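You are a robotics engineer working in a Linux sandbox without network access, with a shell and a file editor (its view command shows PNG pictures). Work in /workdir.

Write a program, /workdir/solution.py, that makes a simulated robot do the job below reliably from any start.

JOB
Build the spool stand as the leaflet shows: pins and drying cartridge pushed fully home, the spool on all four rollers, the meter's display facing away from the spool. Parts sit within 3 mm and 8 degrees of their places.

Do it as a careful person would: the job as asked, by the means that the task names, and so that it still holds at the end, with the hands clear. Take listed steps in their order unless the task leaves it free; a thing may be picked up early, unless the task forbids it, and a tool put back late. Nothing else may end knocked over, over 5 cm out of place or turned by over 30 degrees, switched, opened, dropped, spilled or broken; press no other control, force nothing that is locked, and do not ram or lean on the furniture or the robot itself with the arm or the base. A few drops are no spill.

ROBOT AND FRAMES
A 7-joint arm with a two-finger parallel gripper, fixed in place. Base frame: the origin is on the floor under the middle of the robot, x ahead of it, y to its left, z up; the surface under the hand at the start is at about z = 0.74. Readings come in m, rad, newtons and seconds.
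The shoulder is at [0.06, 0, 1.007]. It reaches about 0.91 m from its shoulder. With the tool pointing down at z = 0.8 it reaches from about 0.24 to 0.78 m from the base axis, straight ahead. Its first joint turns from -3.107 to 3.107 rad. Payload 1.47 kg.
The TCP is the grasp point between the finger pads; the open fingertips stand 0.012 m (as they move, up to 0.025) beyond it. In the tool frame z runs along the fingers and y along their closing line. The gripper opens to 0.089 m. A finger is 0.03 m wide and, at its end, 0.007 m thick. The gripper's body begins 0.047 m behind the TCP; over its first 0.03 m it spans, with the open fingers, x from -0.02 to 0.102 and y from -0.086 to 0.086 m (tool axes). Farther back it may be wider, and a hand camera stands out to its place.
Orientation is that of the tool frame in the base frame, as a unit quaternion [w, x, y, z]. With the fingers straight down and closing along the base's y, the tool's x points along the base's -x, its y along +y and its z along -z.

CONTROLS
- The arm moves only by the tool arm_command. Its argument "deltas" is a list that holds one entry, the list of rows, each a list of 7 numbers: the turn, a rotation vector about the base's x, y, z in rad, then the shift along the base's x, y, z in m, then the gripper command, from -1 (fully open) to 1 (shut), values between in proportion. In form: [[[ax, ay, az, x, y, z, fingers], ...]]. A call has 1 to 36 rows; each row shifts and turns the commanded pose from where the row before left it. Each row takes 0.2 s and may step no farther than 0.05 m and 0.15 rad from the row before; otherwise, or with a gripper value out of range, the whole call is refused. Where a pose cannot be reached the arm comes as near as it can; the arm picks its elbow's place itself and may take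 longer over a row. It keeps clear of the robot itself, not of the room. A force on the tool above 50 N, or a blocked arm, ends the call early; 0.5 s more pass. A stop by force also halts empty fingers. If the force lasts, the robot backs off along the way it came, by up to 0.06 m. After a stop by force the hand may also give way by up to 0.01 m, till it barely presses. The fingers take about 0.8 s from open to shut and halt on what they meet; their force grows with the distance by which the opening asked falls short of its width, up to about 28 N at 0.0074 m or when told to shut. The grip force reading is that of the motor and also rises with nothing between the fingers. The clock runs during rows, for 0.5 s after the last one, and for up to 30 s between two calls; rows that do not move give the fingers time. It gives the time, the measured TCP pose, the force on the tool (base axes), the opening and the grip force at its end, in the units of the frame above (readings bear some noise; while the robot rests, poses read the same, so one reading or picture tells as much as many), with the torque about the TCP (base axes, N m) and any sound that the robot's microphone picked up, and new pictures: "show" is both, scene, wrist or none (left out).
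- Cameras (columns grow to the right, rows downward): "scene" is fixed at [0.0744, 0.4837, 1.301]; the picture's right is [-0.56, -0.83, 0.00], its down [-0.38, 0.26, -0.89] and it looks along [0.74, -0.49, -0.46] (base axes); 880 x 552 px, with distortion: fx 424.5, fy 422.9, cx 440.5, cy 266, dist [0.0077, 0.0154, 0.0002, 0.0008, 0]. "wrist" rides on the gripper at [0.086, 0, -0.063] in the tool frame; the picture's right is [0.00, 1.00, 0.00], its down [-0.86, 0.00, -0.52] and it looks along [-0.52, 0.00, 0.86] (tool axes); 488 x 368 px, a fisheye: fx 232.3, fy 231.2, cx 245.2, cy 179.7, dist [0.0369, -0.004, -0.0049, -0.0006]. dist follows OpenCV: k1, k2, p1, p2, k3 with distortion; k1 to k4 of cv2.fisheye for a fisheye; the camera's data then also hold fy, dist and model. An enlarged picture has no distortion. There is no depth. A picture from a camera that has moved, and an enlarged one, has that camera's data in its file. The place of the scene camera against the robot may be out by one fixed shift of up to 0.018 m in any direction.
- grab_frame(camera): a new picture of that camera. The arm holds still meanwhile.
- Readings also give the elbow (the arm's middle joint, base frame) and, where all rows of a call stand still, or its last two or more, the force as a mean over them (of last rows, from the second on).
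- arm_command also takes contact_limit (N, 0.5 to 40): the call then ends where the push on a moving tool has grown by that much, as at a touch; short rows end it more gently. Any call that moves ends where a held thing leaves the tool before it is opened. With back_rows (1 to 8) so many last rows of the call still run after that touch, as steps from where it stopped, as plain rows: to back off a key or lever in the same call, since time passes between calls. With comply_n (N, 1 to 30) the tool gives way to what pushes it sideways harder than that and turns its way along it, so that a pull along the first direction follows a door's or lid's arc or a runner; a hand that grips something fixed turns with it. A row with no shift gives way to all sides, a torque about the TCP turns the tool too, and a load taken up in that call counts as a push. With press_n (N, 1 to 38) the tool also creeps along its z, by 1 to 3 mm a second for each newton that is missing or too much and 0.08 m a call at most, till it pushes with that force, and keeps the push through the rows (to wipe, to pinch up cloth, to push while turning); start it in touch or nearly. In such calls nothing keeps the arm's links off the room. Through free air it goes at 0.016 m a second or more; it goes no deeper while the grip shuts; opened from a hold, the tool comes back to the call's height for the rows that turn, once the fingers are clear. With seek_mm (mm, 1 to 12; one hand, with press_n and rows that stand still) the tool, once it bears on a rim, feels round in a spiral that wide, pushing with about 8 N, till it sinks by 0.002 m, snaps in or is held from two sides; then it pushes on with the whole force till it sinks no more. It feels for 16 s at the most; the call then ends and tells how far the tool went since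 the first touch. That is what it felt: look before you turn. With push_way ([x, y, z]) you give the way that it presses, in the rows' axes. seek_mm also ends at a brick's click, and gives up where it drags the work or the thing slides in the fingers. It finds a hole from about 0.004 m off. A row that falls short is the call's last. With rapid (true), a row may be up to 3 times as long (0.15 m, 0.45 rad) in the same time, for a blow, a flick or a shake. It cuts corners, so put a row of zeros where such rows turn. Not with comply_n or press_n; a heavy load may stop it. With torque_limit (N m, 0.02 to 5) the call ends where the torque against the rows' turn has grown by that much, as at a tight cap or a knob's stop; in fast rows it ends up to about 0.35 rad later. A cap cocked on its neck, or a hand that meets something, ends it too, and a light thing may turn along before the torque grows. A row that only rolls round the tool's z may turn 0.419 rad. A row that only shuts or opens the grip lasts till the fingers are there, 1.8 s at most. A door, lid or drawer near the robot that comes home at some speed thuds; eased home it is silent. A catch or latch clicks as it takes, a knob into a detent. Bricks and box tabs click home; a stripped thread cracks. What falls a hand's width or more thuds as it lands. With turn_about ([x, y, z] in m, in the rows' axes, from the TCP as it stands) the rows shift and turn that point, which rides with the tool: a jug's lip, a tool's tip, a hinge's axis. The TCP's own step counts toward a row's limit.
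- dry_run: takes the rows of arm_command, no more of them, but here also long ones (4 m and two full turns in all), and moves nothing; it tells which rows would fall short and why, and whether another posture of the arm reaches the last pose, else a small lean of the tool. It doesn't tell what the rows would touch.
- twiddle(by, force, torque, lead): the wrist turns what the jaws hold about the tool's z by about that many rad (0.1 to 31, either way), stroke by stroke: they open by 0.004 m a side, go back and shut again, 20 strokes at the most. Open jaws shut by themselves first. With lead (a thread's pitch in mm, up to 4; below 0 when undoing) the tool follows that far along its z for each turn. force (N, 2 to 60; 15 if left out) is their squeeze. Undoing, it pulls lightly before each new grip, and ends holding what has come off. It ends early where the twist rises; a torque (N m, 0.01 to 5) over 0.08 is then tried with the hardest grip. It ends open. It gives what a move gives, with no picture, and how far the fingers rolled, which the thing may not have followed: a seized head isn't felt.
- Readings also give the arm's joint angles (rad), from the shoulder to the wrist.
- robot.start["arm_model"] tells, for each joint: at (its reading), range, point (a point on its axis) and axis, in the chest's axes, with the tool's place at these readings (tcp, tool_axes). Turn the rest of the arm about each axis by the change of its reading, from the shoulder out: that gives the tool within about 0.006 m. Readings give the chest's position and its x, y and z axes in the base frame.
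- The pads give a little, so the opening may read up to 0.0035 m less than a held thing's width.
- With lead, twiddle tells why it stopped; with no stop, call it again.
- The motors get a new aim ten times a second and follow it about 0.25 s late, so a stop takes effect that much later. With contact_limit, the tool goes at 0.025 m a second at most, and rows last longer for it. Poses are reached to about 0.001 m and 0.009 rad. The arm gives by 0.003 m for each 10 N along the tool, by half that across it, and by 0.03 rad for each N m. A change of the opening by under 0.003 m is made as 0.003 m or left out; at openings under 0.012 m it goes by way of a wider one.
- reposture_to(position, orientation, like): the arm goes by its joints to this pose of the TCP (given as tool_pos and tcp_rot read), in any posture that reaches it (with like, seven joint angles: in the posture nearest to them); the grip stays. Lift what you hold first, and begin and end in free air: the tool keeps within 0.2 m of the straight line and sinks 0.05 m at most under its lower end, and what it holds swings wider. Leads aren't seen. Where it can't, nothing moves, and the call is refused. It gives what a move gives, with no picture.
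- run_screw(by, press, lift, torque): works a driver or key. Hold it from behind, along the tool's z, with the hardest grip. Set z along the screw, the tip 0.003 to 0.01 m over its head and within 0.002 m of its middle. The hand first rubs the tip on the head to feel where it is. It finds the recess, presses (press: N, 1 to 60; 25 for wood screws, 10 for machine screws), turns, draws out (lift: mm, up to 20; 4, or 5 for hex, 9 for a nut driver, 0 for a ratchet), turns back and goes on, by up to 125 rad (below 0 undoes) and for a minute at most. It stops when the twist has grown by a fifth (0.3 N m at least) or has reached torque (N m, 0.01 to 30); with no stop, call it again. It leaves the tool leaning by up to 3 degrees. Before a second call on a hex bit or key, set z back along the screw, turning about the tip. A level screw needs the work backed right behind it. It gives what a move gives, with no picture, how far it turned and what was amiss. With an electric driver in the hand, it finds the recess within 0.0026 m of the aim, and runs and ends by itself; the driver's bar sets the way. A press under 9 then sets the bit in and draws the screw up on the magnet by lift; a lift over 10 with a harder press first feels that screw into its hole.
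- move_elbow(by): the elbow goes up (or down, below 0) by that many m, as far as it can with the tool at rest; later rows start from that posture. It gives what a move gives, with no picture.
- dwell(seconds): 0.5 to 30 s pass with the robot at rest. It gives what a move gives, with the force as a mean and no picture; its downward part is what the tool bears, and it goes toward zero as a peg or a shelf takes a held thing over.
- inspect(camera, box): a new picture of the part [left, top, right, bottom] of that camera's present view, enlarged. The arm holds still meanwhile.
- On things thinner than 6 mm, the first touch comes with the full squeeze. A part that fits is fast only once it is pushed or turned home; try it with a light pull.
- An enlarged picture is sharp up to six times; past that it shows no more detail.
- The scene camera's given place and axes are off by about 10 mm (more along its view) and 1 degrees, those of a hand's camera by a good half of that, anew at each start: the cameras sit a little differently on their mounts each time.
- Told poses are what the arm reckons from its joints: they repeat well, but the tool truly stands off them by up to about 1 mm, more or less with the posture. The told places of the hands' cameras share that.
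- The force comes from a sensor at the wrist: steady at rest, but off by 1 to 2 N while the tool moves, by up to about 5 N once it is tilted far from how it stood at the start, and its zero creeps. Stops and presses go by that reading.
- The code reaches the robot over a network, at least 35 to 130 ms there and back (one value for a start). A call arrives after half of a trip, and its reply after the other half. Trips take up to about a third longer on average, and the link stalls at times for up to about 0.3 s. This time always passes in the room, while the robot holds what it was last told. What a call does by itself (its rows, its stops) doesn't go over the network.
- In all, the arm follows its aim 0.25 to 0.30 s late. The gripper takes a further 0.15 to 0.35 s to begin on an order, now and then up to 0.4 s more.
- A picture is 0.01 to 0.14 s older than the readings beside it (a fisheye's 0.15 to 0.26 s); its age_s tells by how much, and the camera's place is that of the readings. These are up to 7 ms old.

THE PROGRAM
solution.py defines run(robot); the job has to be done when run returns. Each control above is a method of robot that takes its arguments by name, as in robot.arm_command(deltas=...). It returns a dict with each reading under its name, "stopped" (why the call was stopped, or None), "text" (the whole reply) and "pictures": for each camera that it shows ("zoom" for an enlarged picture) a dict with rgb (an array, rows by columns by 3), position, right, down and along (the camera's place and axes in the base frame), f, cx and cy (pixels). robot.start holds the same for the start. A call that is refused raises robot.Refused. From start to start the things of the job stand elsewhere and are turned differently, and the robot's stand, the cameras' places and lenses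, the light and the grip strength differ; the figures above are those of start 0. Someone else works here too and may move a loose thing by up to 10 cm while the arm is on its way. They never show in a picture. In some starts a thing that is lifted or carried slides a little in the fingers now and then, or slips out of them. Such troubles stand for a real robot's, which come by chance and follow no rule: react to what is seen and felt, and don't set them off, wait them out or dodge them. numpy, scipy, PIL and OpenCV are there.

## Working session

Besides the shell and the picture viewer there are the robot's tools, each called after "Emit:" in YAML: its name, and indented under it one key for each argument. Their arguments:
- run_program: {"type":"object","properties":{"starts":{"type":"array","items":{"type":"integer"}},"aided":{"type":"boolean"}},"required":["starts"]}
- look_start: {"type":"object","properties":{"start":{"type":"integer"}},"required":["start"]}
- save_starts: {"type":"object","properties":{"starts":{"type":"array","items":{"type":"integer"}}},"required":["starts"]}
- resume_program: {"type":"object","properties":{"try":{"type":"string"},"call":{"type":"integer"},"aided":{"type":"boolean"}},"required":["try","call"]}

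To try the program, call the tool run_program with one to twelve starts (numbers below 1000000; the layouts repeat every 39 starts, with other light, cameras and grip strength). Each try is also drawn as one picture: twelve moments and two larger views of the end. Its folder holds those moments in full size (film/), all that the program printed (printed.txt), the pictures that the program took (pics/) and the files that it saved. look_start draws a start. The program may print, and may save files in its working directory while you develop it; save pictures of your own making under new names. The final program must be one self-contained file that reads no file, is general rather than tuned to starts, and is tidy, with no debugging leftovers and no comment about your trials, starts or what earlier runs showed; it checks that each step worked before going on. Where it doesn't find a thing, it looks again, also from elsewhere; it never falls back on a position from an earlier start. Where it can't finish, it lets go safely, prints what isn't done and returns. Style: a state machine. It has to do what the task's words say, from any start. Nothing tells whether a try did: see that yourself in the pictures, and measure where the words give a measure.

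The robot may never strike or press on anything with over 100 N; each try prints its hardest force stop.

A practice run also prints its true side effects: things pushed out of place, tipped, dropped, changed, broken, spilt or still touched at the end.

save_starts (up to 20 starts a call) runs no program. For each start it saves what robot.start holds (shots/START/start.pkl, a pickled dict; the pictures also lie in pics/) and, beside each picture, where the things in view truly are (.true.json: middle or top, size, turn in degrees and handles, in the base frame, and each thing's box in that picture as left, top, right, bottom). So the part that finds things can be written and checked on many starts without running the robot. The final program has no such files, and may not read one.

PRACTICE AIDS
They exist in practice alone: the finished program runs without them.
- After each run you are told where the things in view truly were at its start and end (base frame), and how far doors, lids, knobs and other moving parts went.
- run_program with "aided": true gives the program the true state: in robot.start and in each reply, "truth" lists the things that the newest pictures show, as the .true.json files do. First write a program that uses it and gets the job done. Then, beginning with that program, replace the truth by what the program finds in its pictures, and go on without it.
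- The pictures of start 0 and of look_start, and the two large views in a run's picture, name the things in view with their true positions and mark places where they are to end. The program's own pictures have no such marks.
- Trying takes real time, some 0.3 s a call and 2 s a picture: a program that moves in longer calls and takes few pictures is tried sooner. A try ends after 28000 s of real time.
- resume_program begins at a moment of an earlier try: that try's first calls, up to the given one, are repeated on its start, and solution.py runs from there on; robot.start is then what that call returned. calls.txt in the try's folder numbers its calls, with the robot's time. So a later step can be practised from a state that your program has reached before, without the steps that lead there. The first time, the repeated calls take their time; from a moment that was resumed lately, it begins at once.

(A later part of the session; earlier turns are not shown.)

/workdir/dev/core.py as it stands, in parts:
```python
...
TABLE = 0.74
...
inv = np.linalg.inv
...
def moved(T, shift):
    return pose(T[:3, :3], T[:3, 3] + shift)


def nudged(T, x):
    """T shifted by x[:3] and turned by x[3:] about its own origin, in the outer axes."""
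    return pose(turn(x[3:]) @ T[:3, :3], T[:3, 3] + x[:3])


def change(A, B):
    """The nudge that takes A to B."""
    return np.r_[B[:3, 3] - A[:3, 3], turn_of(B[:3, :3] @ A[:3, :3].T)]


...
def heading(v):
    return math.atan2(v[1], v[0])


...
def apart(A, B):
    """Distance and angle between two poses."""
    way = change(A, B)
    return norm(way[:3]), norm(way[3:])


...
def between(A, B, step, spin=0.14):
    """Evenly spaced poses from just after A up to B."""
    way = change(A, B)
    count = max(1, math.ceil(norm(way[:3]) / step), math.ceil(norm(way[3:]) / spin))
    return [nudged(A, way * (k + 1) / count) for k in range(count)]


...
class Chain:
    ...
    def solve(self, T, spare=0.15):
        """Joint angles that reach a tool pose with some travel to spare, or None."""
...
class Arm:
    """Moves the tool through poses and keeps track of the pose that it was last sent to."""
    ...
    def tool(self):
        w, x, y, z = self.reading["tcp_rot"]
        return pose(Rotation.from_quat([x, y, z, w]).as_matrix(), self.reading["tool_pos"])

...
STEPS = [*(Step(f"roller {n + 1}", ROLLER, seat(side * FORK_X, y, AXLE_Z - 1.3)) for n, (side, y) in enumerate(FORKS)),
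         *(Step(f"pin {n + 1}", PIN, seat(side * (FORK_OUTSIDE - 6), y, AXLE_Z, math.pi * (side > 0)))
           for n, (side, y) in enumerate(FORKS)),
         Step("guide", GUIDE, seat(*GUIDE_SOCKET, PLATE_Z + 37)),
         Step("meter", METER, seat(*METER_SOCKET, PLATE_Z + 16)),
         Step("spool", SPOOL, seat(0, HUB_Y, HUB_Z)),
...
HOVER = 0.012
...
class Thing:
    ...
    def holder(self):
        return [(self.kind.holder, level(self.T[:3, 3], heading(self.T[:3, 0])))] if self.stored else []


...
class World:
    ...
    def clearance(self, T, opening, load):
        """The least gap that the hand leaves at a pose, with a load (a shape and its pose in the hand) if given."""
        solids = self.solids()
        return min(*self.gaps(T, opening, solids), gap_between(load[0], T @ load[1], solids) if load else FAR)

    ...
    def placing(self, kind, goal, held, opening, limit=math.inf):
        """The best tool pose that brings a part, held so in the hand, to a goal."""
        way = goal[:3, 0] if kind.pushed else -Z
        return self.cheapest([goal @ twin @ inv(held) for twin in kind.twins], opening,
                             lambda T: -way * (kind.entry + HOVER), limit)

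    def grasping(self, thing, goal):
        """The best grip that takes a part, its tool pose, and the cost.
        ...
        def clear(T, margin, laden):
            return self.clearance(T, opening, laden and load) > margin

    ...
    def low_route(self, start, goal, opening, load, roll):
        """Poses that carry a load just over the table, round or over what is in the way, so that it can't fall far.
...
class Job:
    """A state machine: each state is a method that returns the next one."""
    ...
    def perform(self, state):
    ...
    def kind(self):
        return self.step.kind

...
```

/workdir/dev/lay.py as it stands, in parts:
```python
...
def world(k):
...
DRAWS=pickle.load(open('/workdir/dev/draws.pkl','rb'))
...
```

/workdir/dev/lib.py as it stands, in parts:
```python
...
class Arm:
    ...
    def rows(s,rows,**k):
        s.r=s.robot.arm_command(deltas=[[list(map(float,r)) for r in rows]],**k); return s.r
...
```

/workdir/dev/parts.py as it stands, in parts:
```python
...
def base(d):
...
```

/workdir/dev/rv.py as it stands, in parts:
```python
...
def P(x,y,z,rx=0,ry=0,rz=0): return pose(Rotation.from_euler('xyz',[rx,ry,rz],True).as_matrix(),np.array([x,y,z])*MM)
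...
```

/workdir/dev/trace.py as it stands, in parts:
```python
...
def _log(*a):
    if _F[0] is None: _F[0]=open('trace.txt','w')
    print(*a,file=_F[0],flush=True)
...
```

```bash
cd /workdir; cat src/d_arm.py src/a_geometry.py; cat build.py dev/trace.py dev/x_drop.py dev/lay.py dev/plan_all.py dev/mc.py
```

```text
# ---------------------------------------------------------------- the arm

WIDEST = 0.0888


class Chain:
    """The arm's joints, used with the elbow up."""

    def __init__(self, start):
        model = start["arm_model"]
        chest = pose(np.array(start["chest axes"]).T, start["chest position"])
        self.zero, self.limits = np.array(model["at"]), np.array(model["range"])
        self.points = apply(chest, model["point"])
        self.axes = np.array([unit(chest[:3, :3] @ axis) for axis in model["axis"]])
        self.tool = chest @ pose(turn(turn_of(np.array(model["tool_axes"]).T)), model["tcp"])
        self.shoulder = self.points[1]

    def forward(self, joints):
        """The tool's pose, a point on each joint's axis, and those axes."""
        T, points, axes = np.eye(4), np.zeros((7, 3)), np.zeros((7, 3))
        for k, (point, axis, by) in enumerate(zip(self.points, self.axes, joints - self.zero)):
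            points[k], axes[k] = apply(T, point), T[:3, :3] @ axis
            R = turn(axis * by)
            T = T @ pose(R, point - R @ point)
        return T @ self.tool, points, axes

    def bearing(self, point):
        return heading(point - self.shoulder)

    def within_reach(self, T):
        return norm(T[:3, 3] - 0.247 * T[:3, 2] - self.shoulder) < 0.725 and norm(T[:2, 3]) > 0.25

    def has_spare(self, joints, spare):
        """Whether all joints have some travel (rad) left, and the arm is short of being stretched out."""
        travel = np.minimum(joints - self.limits[:, 0], self.limits[:, 1] - joints).min()
        return travel > spare and norm(self.forward(joints)[1][4] - self.shoulder) < 0.647 - 0.06 * spare

    def solve(self, T, spare=0.15):
        """Joint angles that reach a tool pose with some travel to spare, or None."""
        if not self.within_reach(T):
            return None
        joints = np.array([self.bearing(T[:3, 3] - 0.15 * T[:3, 2]), 0.1, 0, 2.1, 0, 1.0, 0])
        here = self.forward(joints)[0]
        x = swing(T[:3, 2], here[:3, 2]) @ T[:3, 0]
        joints[6] = math.atan2(x @ here[:3, 1], x @ here[:3, 0])
        free = [0, 1, 3, 4, 5, 6]
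        for _ in range(25):
            here, points, axes = self.forward(joints)
            miss = change(here, T) * [1, 1, 1, 0.3, 0.3, 0.3]
            if norm(miss) < 1e-3:
                joints[6] = wrap(joints[6])
                return joints if self.has_spare(joints, spare) else None
            rates = np.c_[np.cross(axes, here[:3, 3] - points), 0.3 * axes][free]
            step = np.linalg.solve(rates @ rates.T + 1e-4 * np.eye(6), rates @ miss)
            joints[free] += step / max(1.0, abs(step).max() / 0.5)
        return None


class Arm:
    """Moves the tool through poses and keeps track of the pose that it was last sent to."""

    def __init__(self, robot):
        self.robot = robot
        self.chain = Chain(robot.start)
        self.reading = robot.start
        self.aim = self.tool
        self.fingers = -1.0

    @property
    def tool(self):
        w, x, y, z = self.reading["tcp_rot"]
        return pose(Rotation.from_quat([x, y, z, w]).as_matrix(), self.reading["tool_pos"])

    @property
    def joints(self):
        return np.array(self.reading["joint angles"])

    @property
    def opening(self):
        return self.reading["opening"]

    @property
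    def force(self):
        return np.array(self.reading["force"])

    def send(self, poses, **options):
        """Runs a row to each of the poses; tells whether all of them ran."""
        for first in range(0, len(poses), 36):
            path, rows = [self.aim], []
            for T in poses[first:first + 36]:
                step = np.round(change(path[-1], T), 4)
                path.append(nudged(path[-1], step))
                rows.append([*step[3:].tolist(), *step[:3].tolist(), self.fingers])
            self.reading = self.robot.arm_command(deltas=[rows], **options)
            if self.reading["stopped"]:
                self.aim = self.nearest(path)
                return False
            if not near(self.tool, path[-1], 0.006, 0.05):
                self.aim = self.tool
                return False
            self.aim = path[-1]
        return True

    def nearest(self, path):
        tool = self.tool
        poses = path[:1] + [T for a, b in zip(path, path[1:]) for T in between(a, b, apart(a, b)[0] / 10 + 1e-5, 0.01)]
        return min(poses, key=lambda T: norm(change(T, tool) * [1, 1, 1, 0.1, 0.1, 0.1]))

    def move(self, *goals, step=0.04, **options):
        poses = [T for a, b in zip((self.aim, *goals), goals) for T in between(a, b, step)]
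        return self.send(poses + poses[-1:], **options)

    def seek(self, way, force, width):
        """Presses along a direction and feels round for the opening."""
        self.send([self.aim] * 3, press_n=force, seek_mm=width, push_way=way.tolist())
        self.aim = self.tool

    def shift(self, way, **options):
        return self.move(moved(self.aim, way), **options)

    def set_opening(self, width):
        self.fingers = float(np.clip(1 - 2 * width / WIDEST, -1, 1))
        self.send([self.aim])

    def squeeze(self, width):
        """Closes on something of a known width, no harder than it takes to hold it firmly."""
        for by in (0.0033, 0.0065):
            self.set_opening(width - by)
            if self.reading["grip_force"] > 13:
                break

    def reposture(self, T, joints):
        x, y, z, w = Rotation.from_matrix(T[:3, :3]).as_quat().tolist()
        self.reading = self.robot.reposture_to(position=T[:3, 3].tolist(), orientation=[w, x, y, z],
                                               like=joints.tolist())
        self.aim = self.tool

    def raise_elbow(self):
        """Brings the elbow back up if it has swung to one side."""
        shoulder, wrist = self.chain.shoulder, self.chain.forward(self.joints)[1][4]
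        line = unit(wrist - shoulder)
        if abs(unit(np.cross(line, self.reading["elbow"] - shoulder)) @ unit(Z - line * line[2])) > 0.28:
            self.reading = self.robot.move_elbow(by=0.3)
            self.aim = self.tool


"""Builds the spool stand of the leaflet: rollers, pins, guide, meter, spool, cartridge."""
import copy
import functools
import itertools
import math
from collections import Counter, namedtuple

import cv2
import numpy as np
from scipy.optimize import least_squares
from scipy.spatial import ConvexHull
from scipy.spatial.transform import Rotation

MM = 1e-3
TABLE = 0.74
X, Y, Z = np.eye(3)
norm = np.linalg.norm
inv = np.linalg.inv


# ---------------------------------------------------------------- poses

def pose(rotation=None, place=(0, 0, 0)):
    T = np.eye(4)
    T[:3, 3] = place
    if rotation is not None:
        T[:3, :3] = rotation
    return T


def turn(vector):
    return cv2.Rodrigues(np.array(vector, float))[0]


def turn_of(rotation):
    return Rotation.from_matrix(rotation).as_rotvec()


def twist(x):
    return pose(turn(x[3:]), x[:3])


def level(place, yaw=0.0):
    return pose(turn(Z * yaw), place)


def apply(T, points):
    return np.asarray(points) @ T[:3, :3].T + T[:3, 3]


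def moved(T, shift):
    return pose(T[:3, :3], T[:3, 3] + shift)


def nudged(T, x):
    """T shifted by x[:3] and turned by x[3:] about its own origin, in the outer axes."""
    return pose(turn(x[3:]) @ T[:3, :3], T[:3, 3] + x[:3])


def change(A, B):
    """The nudge that takes A to B."""
    return np.r_[B[:3, 3] - A[:3, 3], turn_of(B[:3, :3] @ A[:3, :3].T)]


def unit(v):
    return v / max(norm(v), 1e-12)


def angle(a, b):
    return math.acos(np.clip(unit(a) @ unit(b), -1, 1))


def wrap(a):
    return (a + math.pi) % (2 * math.pi) - math.pi


def heading(v):
    return math.atan2(v[1], v[0])


def swing(a, b):
    """The smallest rotation that takes direction a to direction b."""
    return turn(unit(np.cross(a, b)) * angle(a, b))


def apart(A, B):
    """Distance and angle between two poses."""
    way = change(A, B)
    return norm(way[:3]), norm(way[3:])


def near(A, B, distance, turned):
    return bool((np.array(apart(A, B)) < (distance, turned)).all())


def outward(point):
    """The level direction away from the robot at a point."""
    return unit(point * [1, 1, 0])


def between(A, B, step, spin=0.14):
    """Evenly spaced poses from just after A up to B."""
    way = change(A, B)
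    count = max(1, math.ceil(norm(way[:3]) / step), math.ceil(norm(way[3:]) / spin))
    return [nudged(A, way * (k + 1) / count) for k in range(count)]


def hand_down(yaw):
    """Fingers straight down, the camera on the side that yaw points to."""
    return turn(Z * yaw) @ np.diag([1.0, -1.0, -1.0])


import glob,sys
src=''.join(open(f).read() for f in sorted(glob.glob('/workdir/src/*.py'))).rstrip()+'\n'
open('/workdir/dev/core.py','w').write(src)
a=sys.argv[1:]
if a and a[0]=='final': open('/workdir/solution.py','w').write(src)
if a and a[0]=='dev':   # build.py dev [step names to skip ...] [file.py to append]
    src+=open('/workdir/dev/trace.py').read()+f"SKIP={[x for x in a[1:] if not x.endswith('.py')]!r}\n"+''.join(open(x).read() for x in a[1:] if x.endswith('.py'))
    open('/workdir/solution.py','w').write(src)


# ================= development trace =================
import pickle as _pk, time as _tm, sys as _sys, traceback as _tb
np.set_printoptions(suppress=True,precision=3,linewidth=170)
_F=[None]; _IMS=[]
def _log(*a):
    if _F[0] is None: _F[0]=open('trace.txt','w')
    print(*a,file=_F[0],flush=True)
def _show(T): return f"{np.round(T[:3,3]*1e3,1)} {np.round(Rotation.from_matrix(T[:3,:3]).as_euler('xyz',True),1)}"
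_NAMES={id(BASE):'base',**{id(k.shape):k.name for k in KINDS}}
def _note(f,tag):
    v=f.views[0]; im=np.clip(v.rgb,0,255).astype(np.uint8); o=Outline(v,f.shape,f.T,f.others)
    for u,a,b in zip(o.pixels,o.rim,o.outer):
        cv2.circle(im,tuple(np.round(u*16).astype(int).tolist()),12,(255,0,255) if b else (255,255,0) if a else (0,255,255),-1,cv2.LINE_AA,4)
    n=_NAMES[id(f.shape)]; _IMS.append((f"{n} {f.score:.2f}",cv2.imencode('.jpg',im)[1]))
    _log(f"   #{len(_IMS)-1} {tag} {n}",_show(f.T),'d',np.round(change(f.guess,f.T)*1e3,1),'m%.2f s%.2f c%.2f seen%.2f = %.2f'%(f.match,f.sharp,f.colour,f.seen,f.score))
    return f
_bf,_id,_send,_dl,_mt,_rf=best_fit,identify,Arm.send,settle_display,chart,refit
_Q=[0]
def best_fit(*a,**k):
    f=_bf(*a,**k); return f if _Q[0] else _note(f,_sys._getframe(1).f_code.co_name)
def refit(v,thing,*a):
    f=_rf(v,thing,*a)
    if _Q[0]: _Q.append((f,thing))
    return f
def identify(*a,**k):
    _Q[:]=[1]; r=_id(*a,**k); L=sorted(_Q[1:],key=lambda p:-p[0].score-.1*p[1].settled); _Q[:]=[0]
    _note(L[0][0],'identify'); _log('     settled',L[0][1].settled,'stored',L[0][1].stored,'others',[(round(float(f.score),2),round(f.T[2,3]*1e3-740)) for f,t in L[1:5]]); return r
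def settle_display(views,m):
    r=_dl(views,m); view=max(views,key=lambda v:facing(v.eye,m.T)); T=m.T
    side=np.sign(apply(inv(T),view.eye)[1]); face=np.array([(x,7*side,z) for x in np.linspace(-10,10,15) for z in np.linspace(0,10,8)])*MM
    _log('   display',r,side,facing(view.eye,T),sample(view.tone(BLACK),view.project(apply(T,face))[None]).mean(),_show(T)); _IMS.append(('disp',cv2.imencode('.jpg',np.clip(view.rgb,0,255).astype(np.uint8))[1])); return r
_dt=World.detour
def _detour(self,*a):
    r=_dt(self,*a); _log('   detour',r and len(r)); return r
World.detour=_detour
def chart(views):
    r=_mt(views); l=find_leaflet(r); _log('   leaflet',None if l is None else _show(l))
    for v in views: _IMS.append(('frame',cv2.imencode('.jpg',np.clip(v.rgb,0,255).astype(np.uint8))[1]))
    return r
_vw=Eyes.view; _PICS=[]
def _v(self,picture):
    v=_vw(self,picture); _PICS.append((_N[0],len(_IMS),{k:(cv2.imencode('.png',x)[1] if k=='rgb' else x) for k,x in picture.items()},self.gain,self.mount_error,{k:self.arm.reading[k] for k in('tool_pos','opening')})); return v
Eyes.view=_v
def _s(self,steps,**k):
    ok=_send(self,steps,**k); R=self.reading; e=change(self.aim,self.tool)*1e3; gf=R['grip_force']
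    extra=[l for l in R['text'].split('\n') if l.split(':')[0] not in('time','tool_pos','tcp_rot','force','mean force','moment','opening','grip_force','joint angles','elbow','chest position','chest axes',"joints allow a turn about the tool's z of",'truth') and 'as much as was asked' not in l]
    _log('  c%d t%.0f'%(_N[0],R['time']),len(steps),np.round(self.tool[:3,3]*1e3,1),'e',np.round(e[:3],1),'%.0f'%norm(e[3:]),'F',R['force'],'w%.1f/%.0f'%(R['opening']*1e3,gf),'q3 %.1f q7 %.1f'%(self.joints[2],self.joints[6]),'' if ok else 'STOP',*extra)
    if 'left the tool' in R['text']:
        for _ in range(4):
            g=self.robot.grab_frame(camera='scene'); _IMS.append(('slip',cv2.imencode('.jpg',g['pictures']['scene']['rgb'])[1])); _log('   slip pic',len(_IMS)-1,g.get('time'))
    return ok
Arm.send=_s
_N=[0]
class _Count:
    def __init__(s,r): s._r=r
    def __getattr__(s,n):
        f=getattr(s._r,n)
        if n in('start','Refused'): return f
        def g(**k):
            _N[0]+=1; return f(**k)
        return g
def run(robot):
    job=Job(_Count(robot)); state=job.locate; snaps={}; t0=_tm.time()
    try:
        while state:
            _log(f"== {state.__name__} {job.step and job.step.name} c{_N[0]} cpu{_tm.process_time():.0f} real{_tm.time()-t0:.0f}"+(f" held {_show(job.held)}" if job.held is not None else ''))
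            if state.__name__=='choose':
                for s in STEPS:
                    if any(s.name.startswith(x) for x in SKIP): job.world.seated.setdefault(s.name,s.seat)
            w=job.world; snaps[_N[0],state.__name__]=dict(base=w.base,leaflet=w.leaflet,table=w.table,bare_spots=w.bare_spots,seated=dict(w.seated),loose=[(t.kind.name,t.T,t.settled,t.stored) for t in w.loose],empty=[(next(k.name for k in KINDS if k.holder is s),T) for s,T in w.empty_holders],aim=job.arm.aim,joints=job.arm.joints,held=job.held,step=job.step and job.step.name)
            state=job.perform(state)
    finally:
        _pk.dump(_IMS,open('ims.pkl','wb')); _pk.dump((snaps,{k:v for k,v in robot.start.items() if k!='pictures'}),open('snaps.pkl','wb')); _pk.dump(_PICS,open('views.pkl','wb'))

_choose=Job.choose
def _drop(self):
    arm,w=self.arm,self.world
    for step,p0,v,h in ((STEPS[0],(.42,.24),(0,.018,0),.011),(STEPS[4],(.5,.3),(0,.018,0),.011),(STEPS[1],(.34,-.06),(0.018,0,0),.011)):
        self.step=step; self.thing=max((t for t in w.loose if t.kind is step.kind),key=lambda t:t.T[1,3]-t.T[0,3])
        self.grip,self.target,_=w.grasping(self.thing,w.goal(step)); self.reach(); self.grasp()
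        G=level((*p0,TABLE+h+self.grip.width/2),heading(v)+math.pi/2)
        if step is STEPS[1]: G=level((.3,.25,G[2,3]),math.pi/2); v=(.009,0,0)
        T=w.placing(step.kind,G,self.held,self.grip.opening)[0]; print(self.travel(T,True))
        rows=[[0,0,0,*v,arm.fingers]]*2+[[0,0,0,*v,arm.fingers-.27]]*4
        arm.reading=arm.robot.arm_command(deltas=[rows]); arm.aim=arm.tool; self.held=None; print(step.name,'left at',arm.tool[:3,3],arm.reading['stopped'])
        arm.fingers-=.27; arm.shift(Z*.06)
        for _ in range(2):
            g=arm.robot.grab_frame(camera='scene'); _IMS.append(('drop',cv2.imencode('.jpg',g['pictures']['scene']['rgb'])[1])); arm.robot.dwell(seconds=2)
    return self.park
_drop.__name__='drop'; Job.choose=_drop
import sys,json,os; sys.path.insert(0,'/workdir/dev')
from rv import *
NM={'orange roller':ROLLER,'yellow axle pin':PIN,'small red spool':SPOOL,'white drying cartridge':CARTRIDGE,'green filament guide':GUIDE,'damp meter':METER}
def truth(k):
    L=[]
    for f in sorted(glob.glob(f'/workdir/shots/{k}/pics/*.true.json')):
        for t in json.load(open(f))['things']:
            if not any(t['name']==u['name'] and t['centre']==u['centre'] for u in L): L.append(t)
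    return L
def world(k):
    st=pickle.load(open(f'/workdir/shots/{k}/start.pkl','rb')); w=World(Chain(st)); L=truth(k)
    for t in L:
        c,y=np.array(t['centre']),math.radians(t['yaw'])
        if t['name']=='roller stand base': w.base=level((*c[:2],TABLE),y)
        elif t['name'] in NM:
            K=NM[t['name']]
            if K is METER and t['tilt']>45: w.loose.append(Thing(K,level(c,y)@pose(ON_END),True)); continue
            if K is PIN:
                r=min((np.array(u['centre']) for u in L if u['name']=='orange roller'),key=lambda p:norm(p-c))
                y+=math.pi*(turn(Z*y)[:,0]@(r-c)<0)
            if K is CARTRIDGE:
                r=[u for u in L if u['name']=='cartridge rest']
                if r: y=math.radians(r[0]['yaw']+180)
            w.loose.append(Thing(K,level(c,y+(math.pi/2 if K is ROLLER else 0)),True,bool(K.holder)))
    f=f'/workdir/shots/{k}/table.pkl'
    if not os.path.exists(f):
        pickle.dump(map_table([View(p,table_gain(p['rgb'],np.ones(3,np.float32))) for n,p in st['pictures'].items() if n=='scene']),open(f,'wb'))
    w.table,w.bare_spots,w.leaflet=pickle.load(open(f,'rb'))
    return w
DRAWS=pickle.load(open('/workdir/dev/draws.pkl','rb'))
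def why(w,T,opening,back):
    if lean_cost(T)==math.inf: return 'lean'
    z=apply(T,hand_shapes(round(opening/MM)).fingers.hull)[:,2].min()-TABLE
    if z<.0005: return 'tip%.1f'%(z*1e3)
    if any(w.chain.solve(n,spare=.05) is None for n in(moved(T,back+Z*.03),moved(T,back),T)): return 'ik'
    f,b=np.min([w.gaps(moved(T,back*t),opening,w.solids()) for t in(0,.5,1)],axis=0)
    return 'f%.1f/b%.1f'%(f*1e3,b*1e3)
def upto(k,step):
    w=world(k)
    if (d:=DRAWS[k]) is not None: w.base=moved(w.base,d)
    for s in STEPS[:[x.name for x in STEPS].index(step.name)+1]:
        th=[t for t in w.loose if t.kind is s.kind][0]; w.loose.remove(th); w.empty_holders+=th.holder()
        if s is not step: w.seated[s.name]=s.seat
    return w
from lay import *
import time
def plan(k):
    w=world(k); out=[]; t0=time.time(); rng=np.random.default_rng(k+SEED)
    if (d:=DRAWS[k]) is not None: w.base=moved(w.base,d)
    w.base=nudged(w.base,np.r_[rng.normal(0,.004,2),0,0,0,rng.normal(0,.04)])
    here=viewpoint(unit(w.base[:3,3]*[1,1,0])*.47+Z*TABLE,heading(w.base[:3,3]),.54,.46)
    def go(a,b,o,load,low):
        roll=w.chain.solve(a,0)[6]; trip=(a,b,o,load)
        if low and w.low_route(*trip,roll): return ''
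        if p:=w.route(*trip,roll):
            bad=sum(w.chain.solve(T,0) is None for x,y in zip([a]+p,p) for T in between(x,y,.04))
            return ('r' if low else '')+('ik%d'%bad if bad else '')
        return 'd' if w.detour(*trip) else 'X'
    for step in STEPS:
        goal=w.goal(step); kind=step.kind; things=[t for t in w.loose if t.kind is kind]
        if not things: out.append('?'); w.seated[step.name]=step.seat; continue
        g,T,c,th=min([(*w.grasping(t,goal),t) for t in things],key=lambda p:p[2]+apart(p[3].T,goal)[0])
        s='%.1f'%c if c>1.5 else '.'
        if g is not None:
            s+=go(here,backed(T,STAND_OFF),g.opening,None,False).upper()
            w.loose.remove(th); w.empty_holders+=th.holder(); held=inv(g.T); home=w.placing(kind,goal,held,g.opening)[0]
            if home is not None:
                way=goal[:3,0] if kind.pushed else -Z
                s+=go(T,moved(home,-way*(kind.entry+HOVER)),g.width,(kind.shape,held),True); here=backed(home,STAND_OFF)
                if kind.pushed:
                    o=kind.squeezes[0].width+.009; Q,c=w.cheapest([goal@q.T for q in kind.squeezes],o); w.seated[step.name]=step.seat
                    s+='!sq' if Q is None else go(here,backed(Q,STAND_OFF),o,None,False).replace('d','sqd')
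        out.append(s); w.seated[step.name]=step.seat
    if any(o!='.' for o in out[:10]) or any(c.isalpha() for o in out for c in o): print(k,' '.join(out),'%.0fs'%(time.time()-t0),flush=True)
SEED=int(sys.argv[2]) if len(sys.argv)>2 else 0
if __name__=='__main__':
    from multiprocessing import Pool
    Pool(2).map(plan,eval(sys.argv[1]) if len(sys.argv)>1 else range(39),1)
import sys,time; sys.path.insert(0,'/workdir/dev')
from lay import *
kind,N={k.name:k for k in KINDS}[sys.argv[1]],int(sys.argv[2]); nr=int(sys.argv[3]) if len(sys.argv)>3 else 9; span=float(sys.argv[4]) if len(sys.argv)>4 else 1
def scene(seed):
    rng=np.random.default_rng(seed)
    while 1:
        k=rng.integers(39); steps=[s for s in STEPS if s.kind is kind]; step=steps[rng.integers(len(steps))]
        try: w=upto(k,step)
        except IndexError: continue
        src=[t for t in world(k).loose if t.kind is kind]; a=src[rng.integers(len(src))].T[:3,3]; b=w.goal(step)[:3,3]
        p=apply(inv(w.base),a+rng.uniform(.1,1)*(b-a)+rng.normal(0,.025*span,3))*[1,1,0]; on=abs(p[0])<.055 and abs(p[1])<.095
        ri=rng.integers(min(len(kind.rests),nr)); r=kind.rests[ri]
        T=level(apply(w.base,p)+Z*(r.height+PLATE_Z*on)*MM,rng.uniform(0,6.3))@pose(r.rotation)
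        if gap_between(kind.shape,moved(T,Z*.001),w.solids())>0: return w,step,Thing(kind,T,True),(int(ri),'on' if on else 'off'),(seed,int(k),int(ri),np.round(p[:2]*1e3).astype(int).tolist(),round(math.degrees(wrap(heading(T[:3,0])-heading(w.base[:3,0])))))
def one(seed):
    w,step,th,key,info=scene(seed); t0=time.time()
    for n in range(5):
        w.loose.append(th); g,_,c=w.grasping(th,w.goal(step)); w.loose.remove(th)
        if g is None: out='none'; break
        if c<REGRASP: out=str(n); break
        best,least=None,2*REGRASP
        for thing,T in itertools.islice(w.layings(kind,inv(g.T),g.opening),40):
            if least>=REGRASP and (c:=w.grasping(thing,w.goal(step))[2])<least: best,least=thing,c
        th=best; out='stuck'
        if best is None: break
    return (*key,out),time.time()-t0,info
if __name__=='__main__':
    from multiprocessing import Pool
    R=Pool(2).map(one,range(N),1); print(sorted(Counter(r[0] for r in R).items()),'mean %.1f max %.1f s'%(np.mean([r[1] for r in R]),max(r[1] for r in R))); print([(r[0][2],*r[2]) for r in R if r[0][2] in('none','stuck')][:16])
```

```bash
cd /workdir; python3 build.py dev; cd dev; cat > t40.py <<'E'
from lay import *
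import time
def plan(k):
    w=world(k); out=[]
    if (d:=DRAWS[k]) is not None: w.base=moved(w.base,d)
    for step in STEPS[:4]:
        goal=w.goal(step); kind=step.kind; things=[t for t in w.loose if t.kind is kind]
        if not things: continue
        g,T,c,th=min([(*w.grasping(t,goal),t) for t in things],key=lambda p:p[2]+apart(p[3].T,goal)[0])
        w.loose.remove(th); w.empty_holders+=th.holder(); held=inv(g.T); home=w.placing(kind,goal,held,g.opening)[0]
        a=moved(T,Z*.02); t0=time.time()
        p=w.low_route(a,moved(home,Z*(kind.entry+HOVER)),g.width,(kind.shape,held),w.chain.solve(a,0)[6])
        if p is None: out.append('X')
        else:
            ax=[abs((P@held)[2,0]) for P in p]; h=[(P@held)[2,3]-TABLE for P in p]
            cl=min(w.clearance(P,g.width,(kind.shape,held)) for P in p)
            out.append('t%.1f n%d h%d/%d c%.0f'%(max(ax),len(p),np.median(h)*1e3,max(h)*1e3,cl*1e3))
        w.seated[step.name]=step.seat
    print(k,' | '.join(out),'%.1fs'%(time.time()-t0),flush=True)
from multiprocessing import Pool
Pool(2).map(plan,range(39),1)
E
time python3 t40.py
```

```text
1 t0.6 n27 h42/78 c8 | t0.6 n25 h42/78 c10 | t0.6 n27 h41/78 c8 | t0.6 n29 h41/78 c8 0.4s
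0 t0.6 n33 h42/78 c8 | t0.6 n20 h44/79 c7 | t0.6 n34 h41/78 c7 | t0.6 n23 h44/78 c9 0.3s
3 t0.6 n23 h42/78 c8 | t0.6 n30 h39/78 c6 | t0.6 n27 h42/78 c8 | t0.6 n31 h42/78 c8 0.4s
2 t0.6 n21 h43/79 c7 | t0.6 n33 h35/78 c8 | t0.6 n32 h43/78 c8 | t0.6 n34 h42/78 c8 0.4s
4 t0.6 n26 h42/80 c8 | t0.6 n26 h36/78 c8 | t0.6 n22 h42/78 c8 | t0.6 n24 h41/78 c7 0.3s
5 t0.6 n22 h42/78 c8 | t0.6 n26 h42/78 c8 | t0.6 n25 h39/78 c10 | t0.6 n35 h38/78 c7 0.4s
6 t0.6 n28 h41/78 c7 | t0.6 n26 h34/78 c8 | t0.6 n29 h42/80 c8 | t0.6 n26 h41/78 c8 0.3s
7 t0.6 n22 h40/79 c8 | t0.6 n33 h42/78 c8 | t0.6 n34 h43/78 c7 | t0.6 n26 h43/84 c9 0.3s
8 t0.6 n32 h47/78 c8 | t0.6 n19 h44/79 c8 | t0.6 n23 h44/80 c8 | t0.6 n32 h44/86 c7 0.4s
10 t0.6 n22 h43/78 c8 | t0.6 n29 h42/78 c7 | t0.6 n26 h42/78 c9 | t0.6 n29 h43/78 c8 0.3s
9 t0.6 n25 h42/78 c8 | t0.6 n26 h42/78 c10 | t0.6 n27 h42/78 c9 | t0.6 n31 h60/84 c4 0.3s
11 t0.6 n25 h42/80 c8 | t0.6 n23 h42/78 c9 | t0.6 n27 h42/78 c8 | t0.6 n25 h40/78 c7 0.3s
12 t0.6 n21 h41/79 c7 | t0.6 n26 h43/78 c7 | t0.6 n22 h42/78 c8 | t0.6 n28 h43/79 c8 0.3s
14 t0.6 n33 h41/78 c8 | t0.6 n34 h40/78 c7 | t0.6 n25 h42/78 c7 | t0.6 n23 h43/78 c9 0.3s
13 t0.6 n31 h42/78 c8 | t0.6 n32 h41/78 c8 | t0.6 n36 h41/82 c7 | t0.6 n25 h44/85 c9 0.3s
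15 t0.6 n23 h41/78 c9 | t0.6 n28 h43/78 c8 | t0.6 n20 h43/78 c7 | t0.6 n29 h41/79 c8 0.4s
16 t0.6 n29 h43/79 c7 | t0.6 n29 h40/78 c8 | t0.6 n30 h41/78 c8 | t0.6 n30 h41/85 c8 0.4s
18 t0.6 n22 h43/78 c7 | t0.6 n26 h42/83 c7 | t0.6 n23 h44/78 c8 | t0.6 n25 h41/78 c7 0.3s
17 t0.6 n30 h43/78 c8 | t0.6 n30 h43/78 c8 | t0.6 n25 h42/78 c9 | t0.6 n29 h39/84 c9 0.4s
20 t0.6 n25 h41/78 c9 | t0.6 n24 h43/78 c9 | t0.6 n28 h40/78 c8 | t0.6 n29 h42/85 c8 0.4s
19 t0.6 n23 h48/78 c8 | t0.6 n28 h42/78 c9 | t0.6 n35 h40/78 c6 | t0.6 n31 h38/78 c7 0.3s
21 t0.6 n20 h44/80 c8 | t0.6 n22 h44/78 c7 | t0.6 n32 h50/79 c8 | t0.6 n26 h42/78 c9 0.3s
22 t0.6 n28 h38/78 c9 | t0.6 n26 h41/78 c8 | t0.6 n25 h41/78 c10 | t0.6 n30 h40/84 c10 0.3s
23 t0.6 n27 h42/78 c6 | t0.6 n22 h40/79 c8 | t0.6 n24 h44/85 c8 | t0.6 n28 h52/83 c7 0.3s
24 t0.6 n27 h42/78 c9 | t0.6 n24 h45/78 c8 | t0.6 n27 h43/80 c6 | t0.6 n38 h42/79 c9 0.5s
25 t0.6 n27 h42/78 c8 | t0.6 n34 h46/78 c7 | t0.6 n33 h41/78 c8 | t0.6 n23 h42/78 c7 0.3s
26 t0.6 n29 h42/78 c6 | t0.6 n21 h43/79 c9 | t0.6 n24 h43/80 c8 | t0.6 n32 h39/78 c8 0.4s
27 t0.6 n28 h40/78 c9 | t0.6 n26 h43/78 c7 | t0.6 n27 h43/78 c8 | t0.6 n29 h37/78 c8 0.4s
28 t0.6 n23 h44/78 c7 | t0.6 n23 h42/78 c7 | t0.6 n27 h40/80 c8 | t0.6 n28 h41/78 c8 0.4s
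29 t0.6 n22 h42/78 c8 | t0.6 n25 h42/84 c9 | t0.6 n24 h42/78 c9 | t0.6 n24 h44/86 c9 0.3s
30 t0.6 n24 h42/78 c9 | t0.6 n23 h45/78 c7 | t0.6 n21 h43/78 c7 | t0.6 n23 h44/78 c9 0.3s
32 t0.6 n23 h40/78 c9 | t0.6 n22 h43/78 c7 | t0.6 n25 h36/78 c8 | t0.6 n29 h40/85 c9 0.4s
31 t0.6 n27 h42/78 c8 | t0.6 n23 h42/78 c8 | t0.6 n29 h43/78 c7 | t0.6 n29 h44/78 c7 0.4s
34 t0.6 n27 h43/78 c7 | t0.6 n22 h42/78 c8 | t0.6 n30 h52/85 c8 | t0.6 n23 h42/78 c7 0.3s
33 t0.6 n26 h37/78 c7 | t0.6 n30 h33/78 c8 | t0.6 n25 h44/78 c7 | t0.6 n31 h37/78 c7 0.3s
35 t0.6 n25 h43/78 c9 | t0.6 n22 h42/78 c9 | t0.0 n23 h34/78 c8 | t0.6 n31 h76/110 c5 0.5s
36 t0.6 n22 h42/78 c9 | t0.6 n22 h43/78 c9 | t0.6 n21 h44/78 c8 | t0.6 n36 h43/79 c8 0.4s
37 t0.6 n33 h40/78 c7 | t0.6 n32 h42/79 c8 | t0.6 n29 h48/85 c8 | t0.6 n34 h37/78 c7 0.4s
38 t0.6 n22 h43/78 c8 | t0.6 n31 h49/79 c8 | t0.6 n23 h42/79 c7 | t0.6 n30 h43/79 c8 0.4s
real	1m8.743s
user	2m12.830s
sys	0m0.447s
```

```bash
cd /workdir; cat > dev/x_slip.py <<'E'

# practice harness: lets go of chosen parts somewhere on their first carry, to exercise the recovery
_RNG=np.random.default_rng(); _TODO=None; _ARMED=[None]
_PICK=lambda: {f"roller {_RNG.integers(1,5)}",f"pin {_RNG.integers(1,5)}",'guide','meter','cartridge'}
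_travel,_move,_give=Job.travel,Arm.move,Job.give_up
def _t(self,goal,low=False):
    global _TODO
    if _TODO is None: _TODO=_PICK()
    if low and self.step.name in _TODO:
        _TODO.discard(self.step.name); _ARMED[0]=self.step.name
    return _travel(self,goal,low)
def _m(self,*goals,**k):
    if not _ARMED[0] or len(goals)<8: return _move(self,*goals,**k)
    name,_ARMED[0]=_ARMED[0],None
    poses=[T for a,b in zip((self.aim,*goals),goals) for T in between(a,b,.04)]
    i=int(_RNG.integers(1,min(len(poses),36)-2)); path,rows=[self.aim],[]
    for n,T in enumerate(poses[:min(i+3,36)]):
        s=np.round(change(path[-1],T),4); path.append(nudged(path[-1],s)); rows.append([*s[3:].tolist(),*s[:3].tolist(),max(-1,self.fingers-(.3 if n>=i else 0))])
    self.reading=self.robot.arm_command(deltas=[rows]); self.aim=self.tool; self.fingers=rows[-1][-1]
    _log('   HARNESS let go of',name,i,len(poses),self.tool[:3,3]); print('let go:',name,i,len(poses),np.round(self.tool[:3,3],3)); return False
def _g(self):
    if self.step is None or self.world.base is None: return _give(self)
    print('SKIPPED',self.step.name); _give(self); self.world.seated[self.step.name]=self.step.seat; self.tries.clear()
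    self.missing_parts=getattr(self,'missing_parts',0)+1
    return self.choose if self.missing_parts<2 else self.park
_g.__name__='give_up'
Job.travel,Arm.move,Job.give_up=_t,_m,_g
E
python3 - <<'E'
s=open('/workdir/dev/trace.py').read()
s=s.replace('''_log(f"   #{len(_IMS)-1} {tag}''','''_log(f"   #{len(_IMS)-1} {tag}''')
s=s.replace('''            state=job.perform(state)
''','''            if state.__name__=='report' and job.world.base is not None: print('base yaw %.0f'%math.degrees(heading(job.world.base[:3,0])))
            state=job.perform(state)
''')
open('/workdir/dev/trace.py','w').write(s)
E
python3 build.py dev dev/x_slip.py; python3 -c "import solution"
```

```text
(no output)
```

Emit:
run_program:
  starts: [45,49,50,51]

```text
start 45: the program ran to its end; ended at 459 s after 324 calls; force stops 0; side effects: none; picture: runs/032_start45/film.png
truly, at the start (base frame, m): roller stand base middle [0.392, 0.346, 0.766], turned 98.0 degrees; orange roller middle [0.207, 0.416, 0.764], turned 74.0 degrees; yellow axle pin middle [0.14, 0.435, 0.764], turned 164.0 degrees; orange roller middle [0.222, 0.47, 0.764], turned 74.0 degrees; yellow axle pin middle [0.156, 0.489, 0.764], turned 164.0 degrees; orange roller middle [0.417, 0.126, 0.764], turned 43.0 degrees; yellow axle pin middle [0.464, 0.076, 0.764], turned 133.0 degrees; orange roller middle [0.458, 0.165, 0.764], turned 43.0 degrees; yellow axle pin middle [0.505, 0.115, 0.764], turned 133.0 degrees; small red spool middle [0.307, 0.59, 0.828], turned -24.0 degrees; white drying cartridge middle [0.597, 0.288, 0.776], turned 117.0 degrees; green filament guide middle [0.697, 0.067, 0.782], turned -32.0 degrees; damp meter middle [0.627, 0.158, 0.756], turned 21.0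 degrees; roller holder middle [0.465, 0.116, 0.751], turned -47.0 degrees; guide holder middle [0.681, 0.041, 0.746], turned -32.0 degrees; cartridge rest middle [0.595, 0.292, 0.748], turned -63.0 degrees
truly, at the end (base frame, m): roller stand base middle [0.392, 0.346, 0.766], turned 98.0 degrees; orange roller middle [0.207, 0.416, 0.764], turned 74.0 degrees; yellow axle pin middle [0.14, 0.435, 0.764], turned 164.0 degrees; orange roller middle [0.222, 0.47, 0.764], turned 74.0 degrees; yellow axle pin middle [0.156, 0.489, 0.764], turned 164.0 degrees; orange roller middle [0.41, 0.328, 0.783], turned 4.0 degrees; yellow axle pin middle [0.464, 0.076, 0.764], turned 132.0 degrees; orange roller middle [0.43, 0.216, 0.746], turned 179.0 degrees; yellow axle pin middle [0.505, 0.115, 0.764], turned 132.0 degrees; small red spool middle [0.307, 0.59, 0.828], turned -24.0 degrees; white drying cartridge middle [0.597, 0.288, 0.776], turned 117.0 degrees; green filament guide middle [0.697, 0.067, 0.782], turned -32.0 degrees; damp meter middle [0.627, 0.158, 0.756], turned 21.0 degrees; roller holder middle [0.176, 0.454, 0.751], turned -16.0 degrees; spool chock middle [0.307, 0.59, 0.756], turned -21.0 degrees; roller holder middle [0.465, 0.116, 0.751], turned -47.0 degrees
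let go: roller 1 11 27 [0.402 0.233 0.78 ]
The roller slipped out of the fingers.
Fitted: roller 1, 0.3 mm and 0.2 degrees off.
SKIPPED roller 2
SKIPPED roller 3
base yaw 98
Not done: roller 4, pin 1, pin 2, pin 3, pin 4, guide, meter, spool, cartridge.

start 49: the program ran to its end; ended at 523 s after 317 calls; force stops 0; side effects: ss roller right0 is still touched; picture: runs/032_start49/film.png
truly, at the start (base frame, m): roller stand base middle [0.424, 0.453, 0.766], turned -72.0 degrees; orange roller middle [0.204, 0.458, 0.764], turned 41.0 degrees; yellow axle pin middle [0.159, 0.51, 0.764], turned 130.0 degrees; orange roller middle [0.246, 0.494, 0.764], turned 41.0 degrees; yellow axle pin middle [0.202, 0.547, 0.764], turned 130.0 degrees; orange roller middle [0.406, 0.186, 0.764], turned 63.0 degrees; yellow axle pin middle [0.468, 0.154, 0.764], turned 153.0 degrees; orange roller middle [0.432, 0.236, 0.764], turned 63.0 degrees; yellow axle pin middle [0.493, 0.204, 0.764], turned 153.0 degrees; small red spool middle [0.326, 0.637, 0.828], turned -41.0 degrees; white drying cartridge middle [0.595, 0.348, 0.776], turned 171.0 degrees; green filament guide middle [0.719, 0.15, 0.782], turned -74.0 degrees; damp meter middle [0.639, 0.215, 0.756], turned 93.0 degrees; roller holder middle [0.199, 0.507, 0.751], turned -50.0 degrees
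truly, at the end (base frame, m): roller stand base middle [0.424, 0.453, 0.766], turned -72.0 degrees; orange roller middle [0.265, 0.483, 0.751], turned 147.0 degrees; yellow axle pin middle [0.166, 0.515, 0.764], turned 49.0 degrees; orange roller middle [0.404, 0.468, 0.783], turned -162.0 degrees; yellow axle pin middle [0.205, 0.555, 0.764], turned 48.0 degrees; orange roller middle [0.026, 0.017, 1.063], turned 29.0 degrees; yellow axle pin middle [0.468, 0.154, 0.764], turned 156.0 degrees; orange roller middle [0.416, 0.429, 0.783], turned 17.0 degrees; yellow axle pin middle [0.493, 0.204, 0.764], turned 155.0 degrees; small red spool middle [0.326, 0.637, 0.828], turned -41.0 degrees; white drying cartridge middle [0.595, 0.348, 0.776], turned 171.0 degrees; green filament guide middle [0.719, 0.15, 0.782], turned -74.0 degrees; damp meter middle [0.639, 0.215, 0.756], turned 93.0 degrees
Fitted: roller 1, 0.1 mm and 0.1 degrees off.
Fitted: roller 2, 0.1 mm and 0.0 degrees off.
let go: roller 3 6 26 [0.271 0.483 0.791]
The roller slipped out of the fingers.
SKIPPED roller 3
SKIPPED roller 4
base yaw -72
Not done: pin 1, pin 2, pin 3, pin 4, guide, meter, spool, cartridge.

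start 50: the program ran to its end; ended at 1011 s after 526 calls; force stops 0; side effects: none; picture: runs/032_start50/film.png
truly, at the start (base frame, m): roller stand base middle [0.352, 0.361, 0.766], turned 1.0 degrees; orange roller middle [0.145, 0.462, 0.764], turned 19.0 degrees; yellow axle pin middle [0.123, 0.528, 0.764], turned 108.0 degrees; orange roller middle [0.198, 0.48, 0.764], turned 19.0 degrees; yellow axle pin middle [0.176, 0.546, 0.764], turned 108.0 degrees; orange roller middle [0.46, 0.201, 0.764], turned 42.0 degrees; yellow axle pin middle [0.507, 0.15, 0.764], turned 132.0 degrees; orange roller middle [0.502, 0.239, 0.764], turned 42.0 degrees; yellow axle pin middle [0.548, 0.188, 0.764], turned 132.0 degrees; small red spool middle [0.422, 0.575, 0.828], turned -52.0 degrees; white drying cartridge middle [0.597, 0.321, 0.776], turned 159.0 degrees; green filament guide middle [0.74, 0.183, 0.782], turned -53.0 degrees; damp meter middle [0.61, 0.12, 0.756], turned -59.0 degrees; roller holder middle [0.508, 0.19, 0.751], turned -48.0 degrees; cartridge rest middle [0.593, 0.322, 0.748], turned -21.0 degrees; spool chock middle [0.422, 0.575, 0.756], turned -49.0 degrees
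truly, at the end (base frame, m): 
let go: roller 1 22 26 [0.328 0.349 0.833]
The roller slipped out of the fingers.
SKIPPED roller 1
SKIPPED roller 2
base yaw 1
Not done: roller 3, roller 4, pin 1, pin 2, pin 3, pin 4, guide, meter, spool, cartridge.

start 51: the program ran to its end; ended at 1262 s after 612 calls; force stops 0; side effects: none; picture: runs/032_start51/film.png
truly, at the start (base frame, m): roller stand base middle [0.431, -0.011, 0.766], turned 122.0 degrees; orange roller middle [0.331, 0.225, 0.764], turned -28.0 degrees; yellow axle pin middle [0.364, 0.285, 0.764], turned 61.0 degrees; orange roller middle [0.38, 0.198, 0.764], turned -28.0 degrees; yellow axle pin middle [0.414, 0.258, 0.764], turned 61.0 degrees; orange roller middle [0.416, -0.191, 0.764], turned 0.0 degrees; yellow axle pin middle [0.417, -0.26, 0.764], turned 90.0 degrees; orange roller middle [0.472, -0.191, 0.764], turned 0.0 degrees; yellow axle pin middle [0.473, -0.26, 0.764], turned 90.0 degrees; small red spool middle [0.557, 0.191, 0.828], turned -114.0 degrees; white drying cartridge middle [0.602, -0.104, 0.776], turned 74.0 degrees; green filament guide middle [0.477, -0.355, 0.782], turned -76.0 degrees; damp meter middle [0.548, -0.311, 0.756], turned 132.0 degrees; spool chock middle [0.557, 0.191, 0.756], turned -111.0 degrees; roller holder middle [0.375, 0.246, 0.751], turned -119.0 degrees; cartridge rest middle [0.603, -0.1, 0.748], turned -106.0 degrees
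truly, at the end (base frame, m): roller stand base middle [0.431, -0.011, 0.766], turned 122.0 degrees; orange roller middle [0.387, -0.063, 0.783], turned 33.0 degrees; yellow axle pin middle [0.364, 0.285, 0.764], turned 58.0 degrees; orange roller middle [0.433, 0.014, 0.783], turned 33.0 degrees; yellow axle pin middle [0.413, 0.258, 0.764], turned 65.0 degrees; orange roller middle [0.419, -0.11, 0.746], turned -75.0 degrees; yellow axle pin middle [0.449, -0.181, 0.752], turned 172.0 degrees; orange roller middle [0.455, -0.02, 0.783], turned 26.0 degrees; yellow axle pin middle [0.472, -0.26, 0.764], turned 157.0 degrees; small red spool middle [0.557, 0.191, 0.828], turned -114.0 degrees; white drying cartridge middle [0.602, -0.104, 0.776], turned 74.0 degrees; green filament guide middle [0.477, -0.355, 0.782], turned -76.0 degrees; damp meter middle [0.548, -0.311, 0.756], turned 132.0 degrees; roller holder middle [0.375, 0.246, 0.751], turned -119.0 degrees; spool chock middle [0.557, 0.191, 0.756], turned -111.0 degrees
Fitted: roller 1, 0.2 mm and 0.2 degrees off.
Fitted: roller 2, 0.2 mm and 0.2 degrees off.
let go: roller 3 8 21 [ 0.464 -0.117  0.78 ]
The roller slipped out of the fingers.
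Fitted: roller 3, 0.3 mm and 0.3 degrees off.
SKIPPED roller 4
let go: pin 1 5 16 [ 0.436 -0.186  0.792]
The pin slipped out of the fingers.
SKIPPED pin 1
base yaw 122
Not done: pin 2, pin 3, pin 4, guide, meter, spool, cartridge.
```

```bash
cd /workdir; for r in 45 49 50 51; do echo "--- $r"; dev/st.sh 032_start$r | cut -c1-1500; done; cat dev/st.sh dev/tr.sh
```

```text
--- 45

[None] locate:0 calibrate:4 survey:13 choose:55 
[roller 1] draw_base:55 choose:55 reach:55 grasp:59 lift:61 carry:63 lost:65 survey:67 choose:80 draw_base:80 choose:80 reach:80 grasp:84 lift:86 carry:88 align:89 lower_in:93 release:96 check:98 choose:99 
[roller 2] reach:99 survey:103 survey:112 survey:124 survey:139 survey:148 survey:160 survey:175 survey:184 survey:196 survey:211 give_up:211 choose:211 
[roller 3] reach:211 survey:215 survey:224 survey:236 survey:251 survey:260 survey:272 survey:287 survey:296 survey:308 survey:323 give_up:323 park:323 report:324 
--- 49

[None] locate:0 calibrate:4 survey:19 choose:59 
[roller 1] draw_base:59 choose:59 reach:59 grasp:63 lift:65 carry:67 align:68 lower_in:72 release:75 check:77 choose:78 
[roller 2] reach:78 grasp:82 lift:84 carry:86 align:87 lower_in:91 release:94 check:96 choose:97 
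[roller 3] reach:97 grasp:102 lift:104 carry:106 lost:108 survey:110 survey:123 survey:140 choose:165 draw_base:165 choose:165 reach:165 grasp:170 lift:172 carry:174 survey:177 survey:184 survey:192 survey:202 survey:209 survey:221 survey:233 give_up:233 choose:244 
[roller 4] survey:244 survey:250 survey:258 survey:268 survey:274 survey:282 survey:292 survey:298 survey:306 survey:316 give_up:316 park:316 report:317 
--- 50

[None] locate:0 calibrate:4 locate:13 calibrate:17 survey:26 choose:67 
[roller 1] draw_base:67 choose:67 reach:67 grasp:71 lift:73 carry:75 lost:78 survey:80 survey:92 survey:109 choose:128 draw_base:128 choose:128 reach:128 survey:132 choose:150 draw_base:150 choose:150 reach:150 survey:154 choose:177 draw_base:177 choose:177 reach:177 survey:181 choose:211 draw_base:211 choose:211 survey:211 choose:233 draw_base:233 choose:233 survey:233 choose:259 draw_base:259 choose:259 survey:259 choose:287 draw_base:287 choose:287 survey:287 give_up:287 choose:287 
[roller 2] survey:287 survey:311 survey:338 choose:368 draw_base:368 choose:368 survey:368 choose:390 draw_base:390 choose:390 survey:390 choose:416 draw_base:416 choose:416 survey:416 choose:444 draw_base:444 choose:444 survey:444 choose:466 draw_base:466 choose:466 survey:466 choose:495 draw_base:495 choose:495 survey:495 choose:525 draw_base:525 choose:525 survey:525 give_up:525 park:525 report:526 
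--- 51

[None] locate:0 calibrate:3 survey:12 choose:52 
[roller 1] draw_base:52 choose:52 reach:52 grasp:56 lift:58 carry:60 align:61 lower_in:65 release:68 check:70 choose:71 
[roller 2] reach:71 grasp:75 lift:77 carry:79 align:80 lower_in:84 release:87 check:89 choose:90 
[roller 3] reach:90 grasp:94 lift:96 carry:98 lost:100 survey:102 choose:120 draw_base:120 choose:120 reach:120 grasp:125 lift:127 carry:129 align:130 lower_in:134 release:137 check:139 choose:140 
[roller 4] reach:140 survey:144 choose:163 draw_base:163 choose:163 reach:163 survey:167 choose:189 draw_base:189 choose:189 reach:189 survey:193 choose:220 draw_base:220 choose:220 reach:220 survey:224 choose:243 draw_base:243 choose:243 reach:243 survey:247 choose:269 draw_base:269 choose:269 reach:269 survey:273 choose:300 draw_base:300 choose:300 reach:300 survey:304 choose:323 draw_base:323 choose:323 reach:323 survey:327 choose:350 draw_base:350 choose:350 reach:350 survey:354 choose:381 draw_base:381 choose:381 reach:381 survey:385 give_up:385 choose:385 
[pin 1] reach:385 grasp:390 lift:392 carry:394 lost:397 survey:399 survey:412 survey:430 choose:449 draw_base:449 choose:449 reach:449 survey:453 choose:470 draw_base:470 choose:470 reach:470 survey:474 choose:498 draw_base:498 choose:498 reach:498 survey:502 choose:532 draw_base:532 choose:532 survey:532 choose:555 draw_base:555 choose:555 survey:555 choose:581 draw_base:581 choose:581 survey:581 choose:611 draw_base:611 choose:611 survey:611 give_up:611 park:611 report:612 
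#!/bin/bash
# st.sh RUN [tail]: states only
grep "^== " $(ls -d /workdir/runs/$1* | LC_ALL=C sort | head -1)/trace.txt | sed -E 's/^== ([a-z_]+) (.*) c([0-9]+) cpu.*/\2|\1:\3/' | awk -F'|' '{if($1!=p){printf "\n[%s] ",$1;p=$1} printf "%s ",$2}' | tail -${2:-20}; echo
#!/bin/bash
# tr.sh [run prefix|-] [from-regex] [to-regex]
if [ "$1" = "-" ] || [ -z "$1" ]; then d=$(ls -d /workdir/runs/* | tail -1); else d=$(ls -d /workdir/runs/$1* | LC_ALL=C sort | head -1); fi
awk -v a="${2:-.}" -v b="${3:-ZZZZ}" 'f&&$0~b{exit} $0~a{f=1} f' $d/trace.txt | sed -E 's/ q3 [-0-9.]+//; s/ cpu[0-9]+ real[0-9]+//; s/ +/ /g; s/\[ /[/g; s/ \]/]/g' | cut -c1-${W:-260}
```

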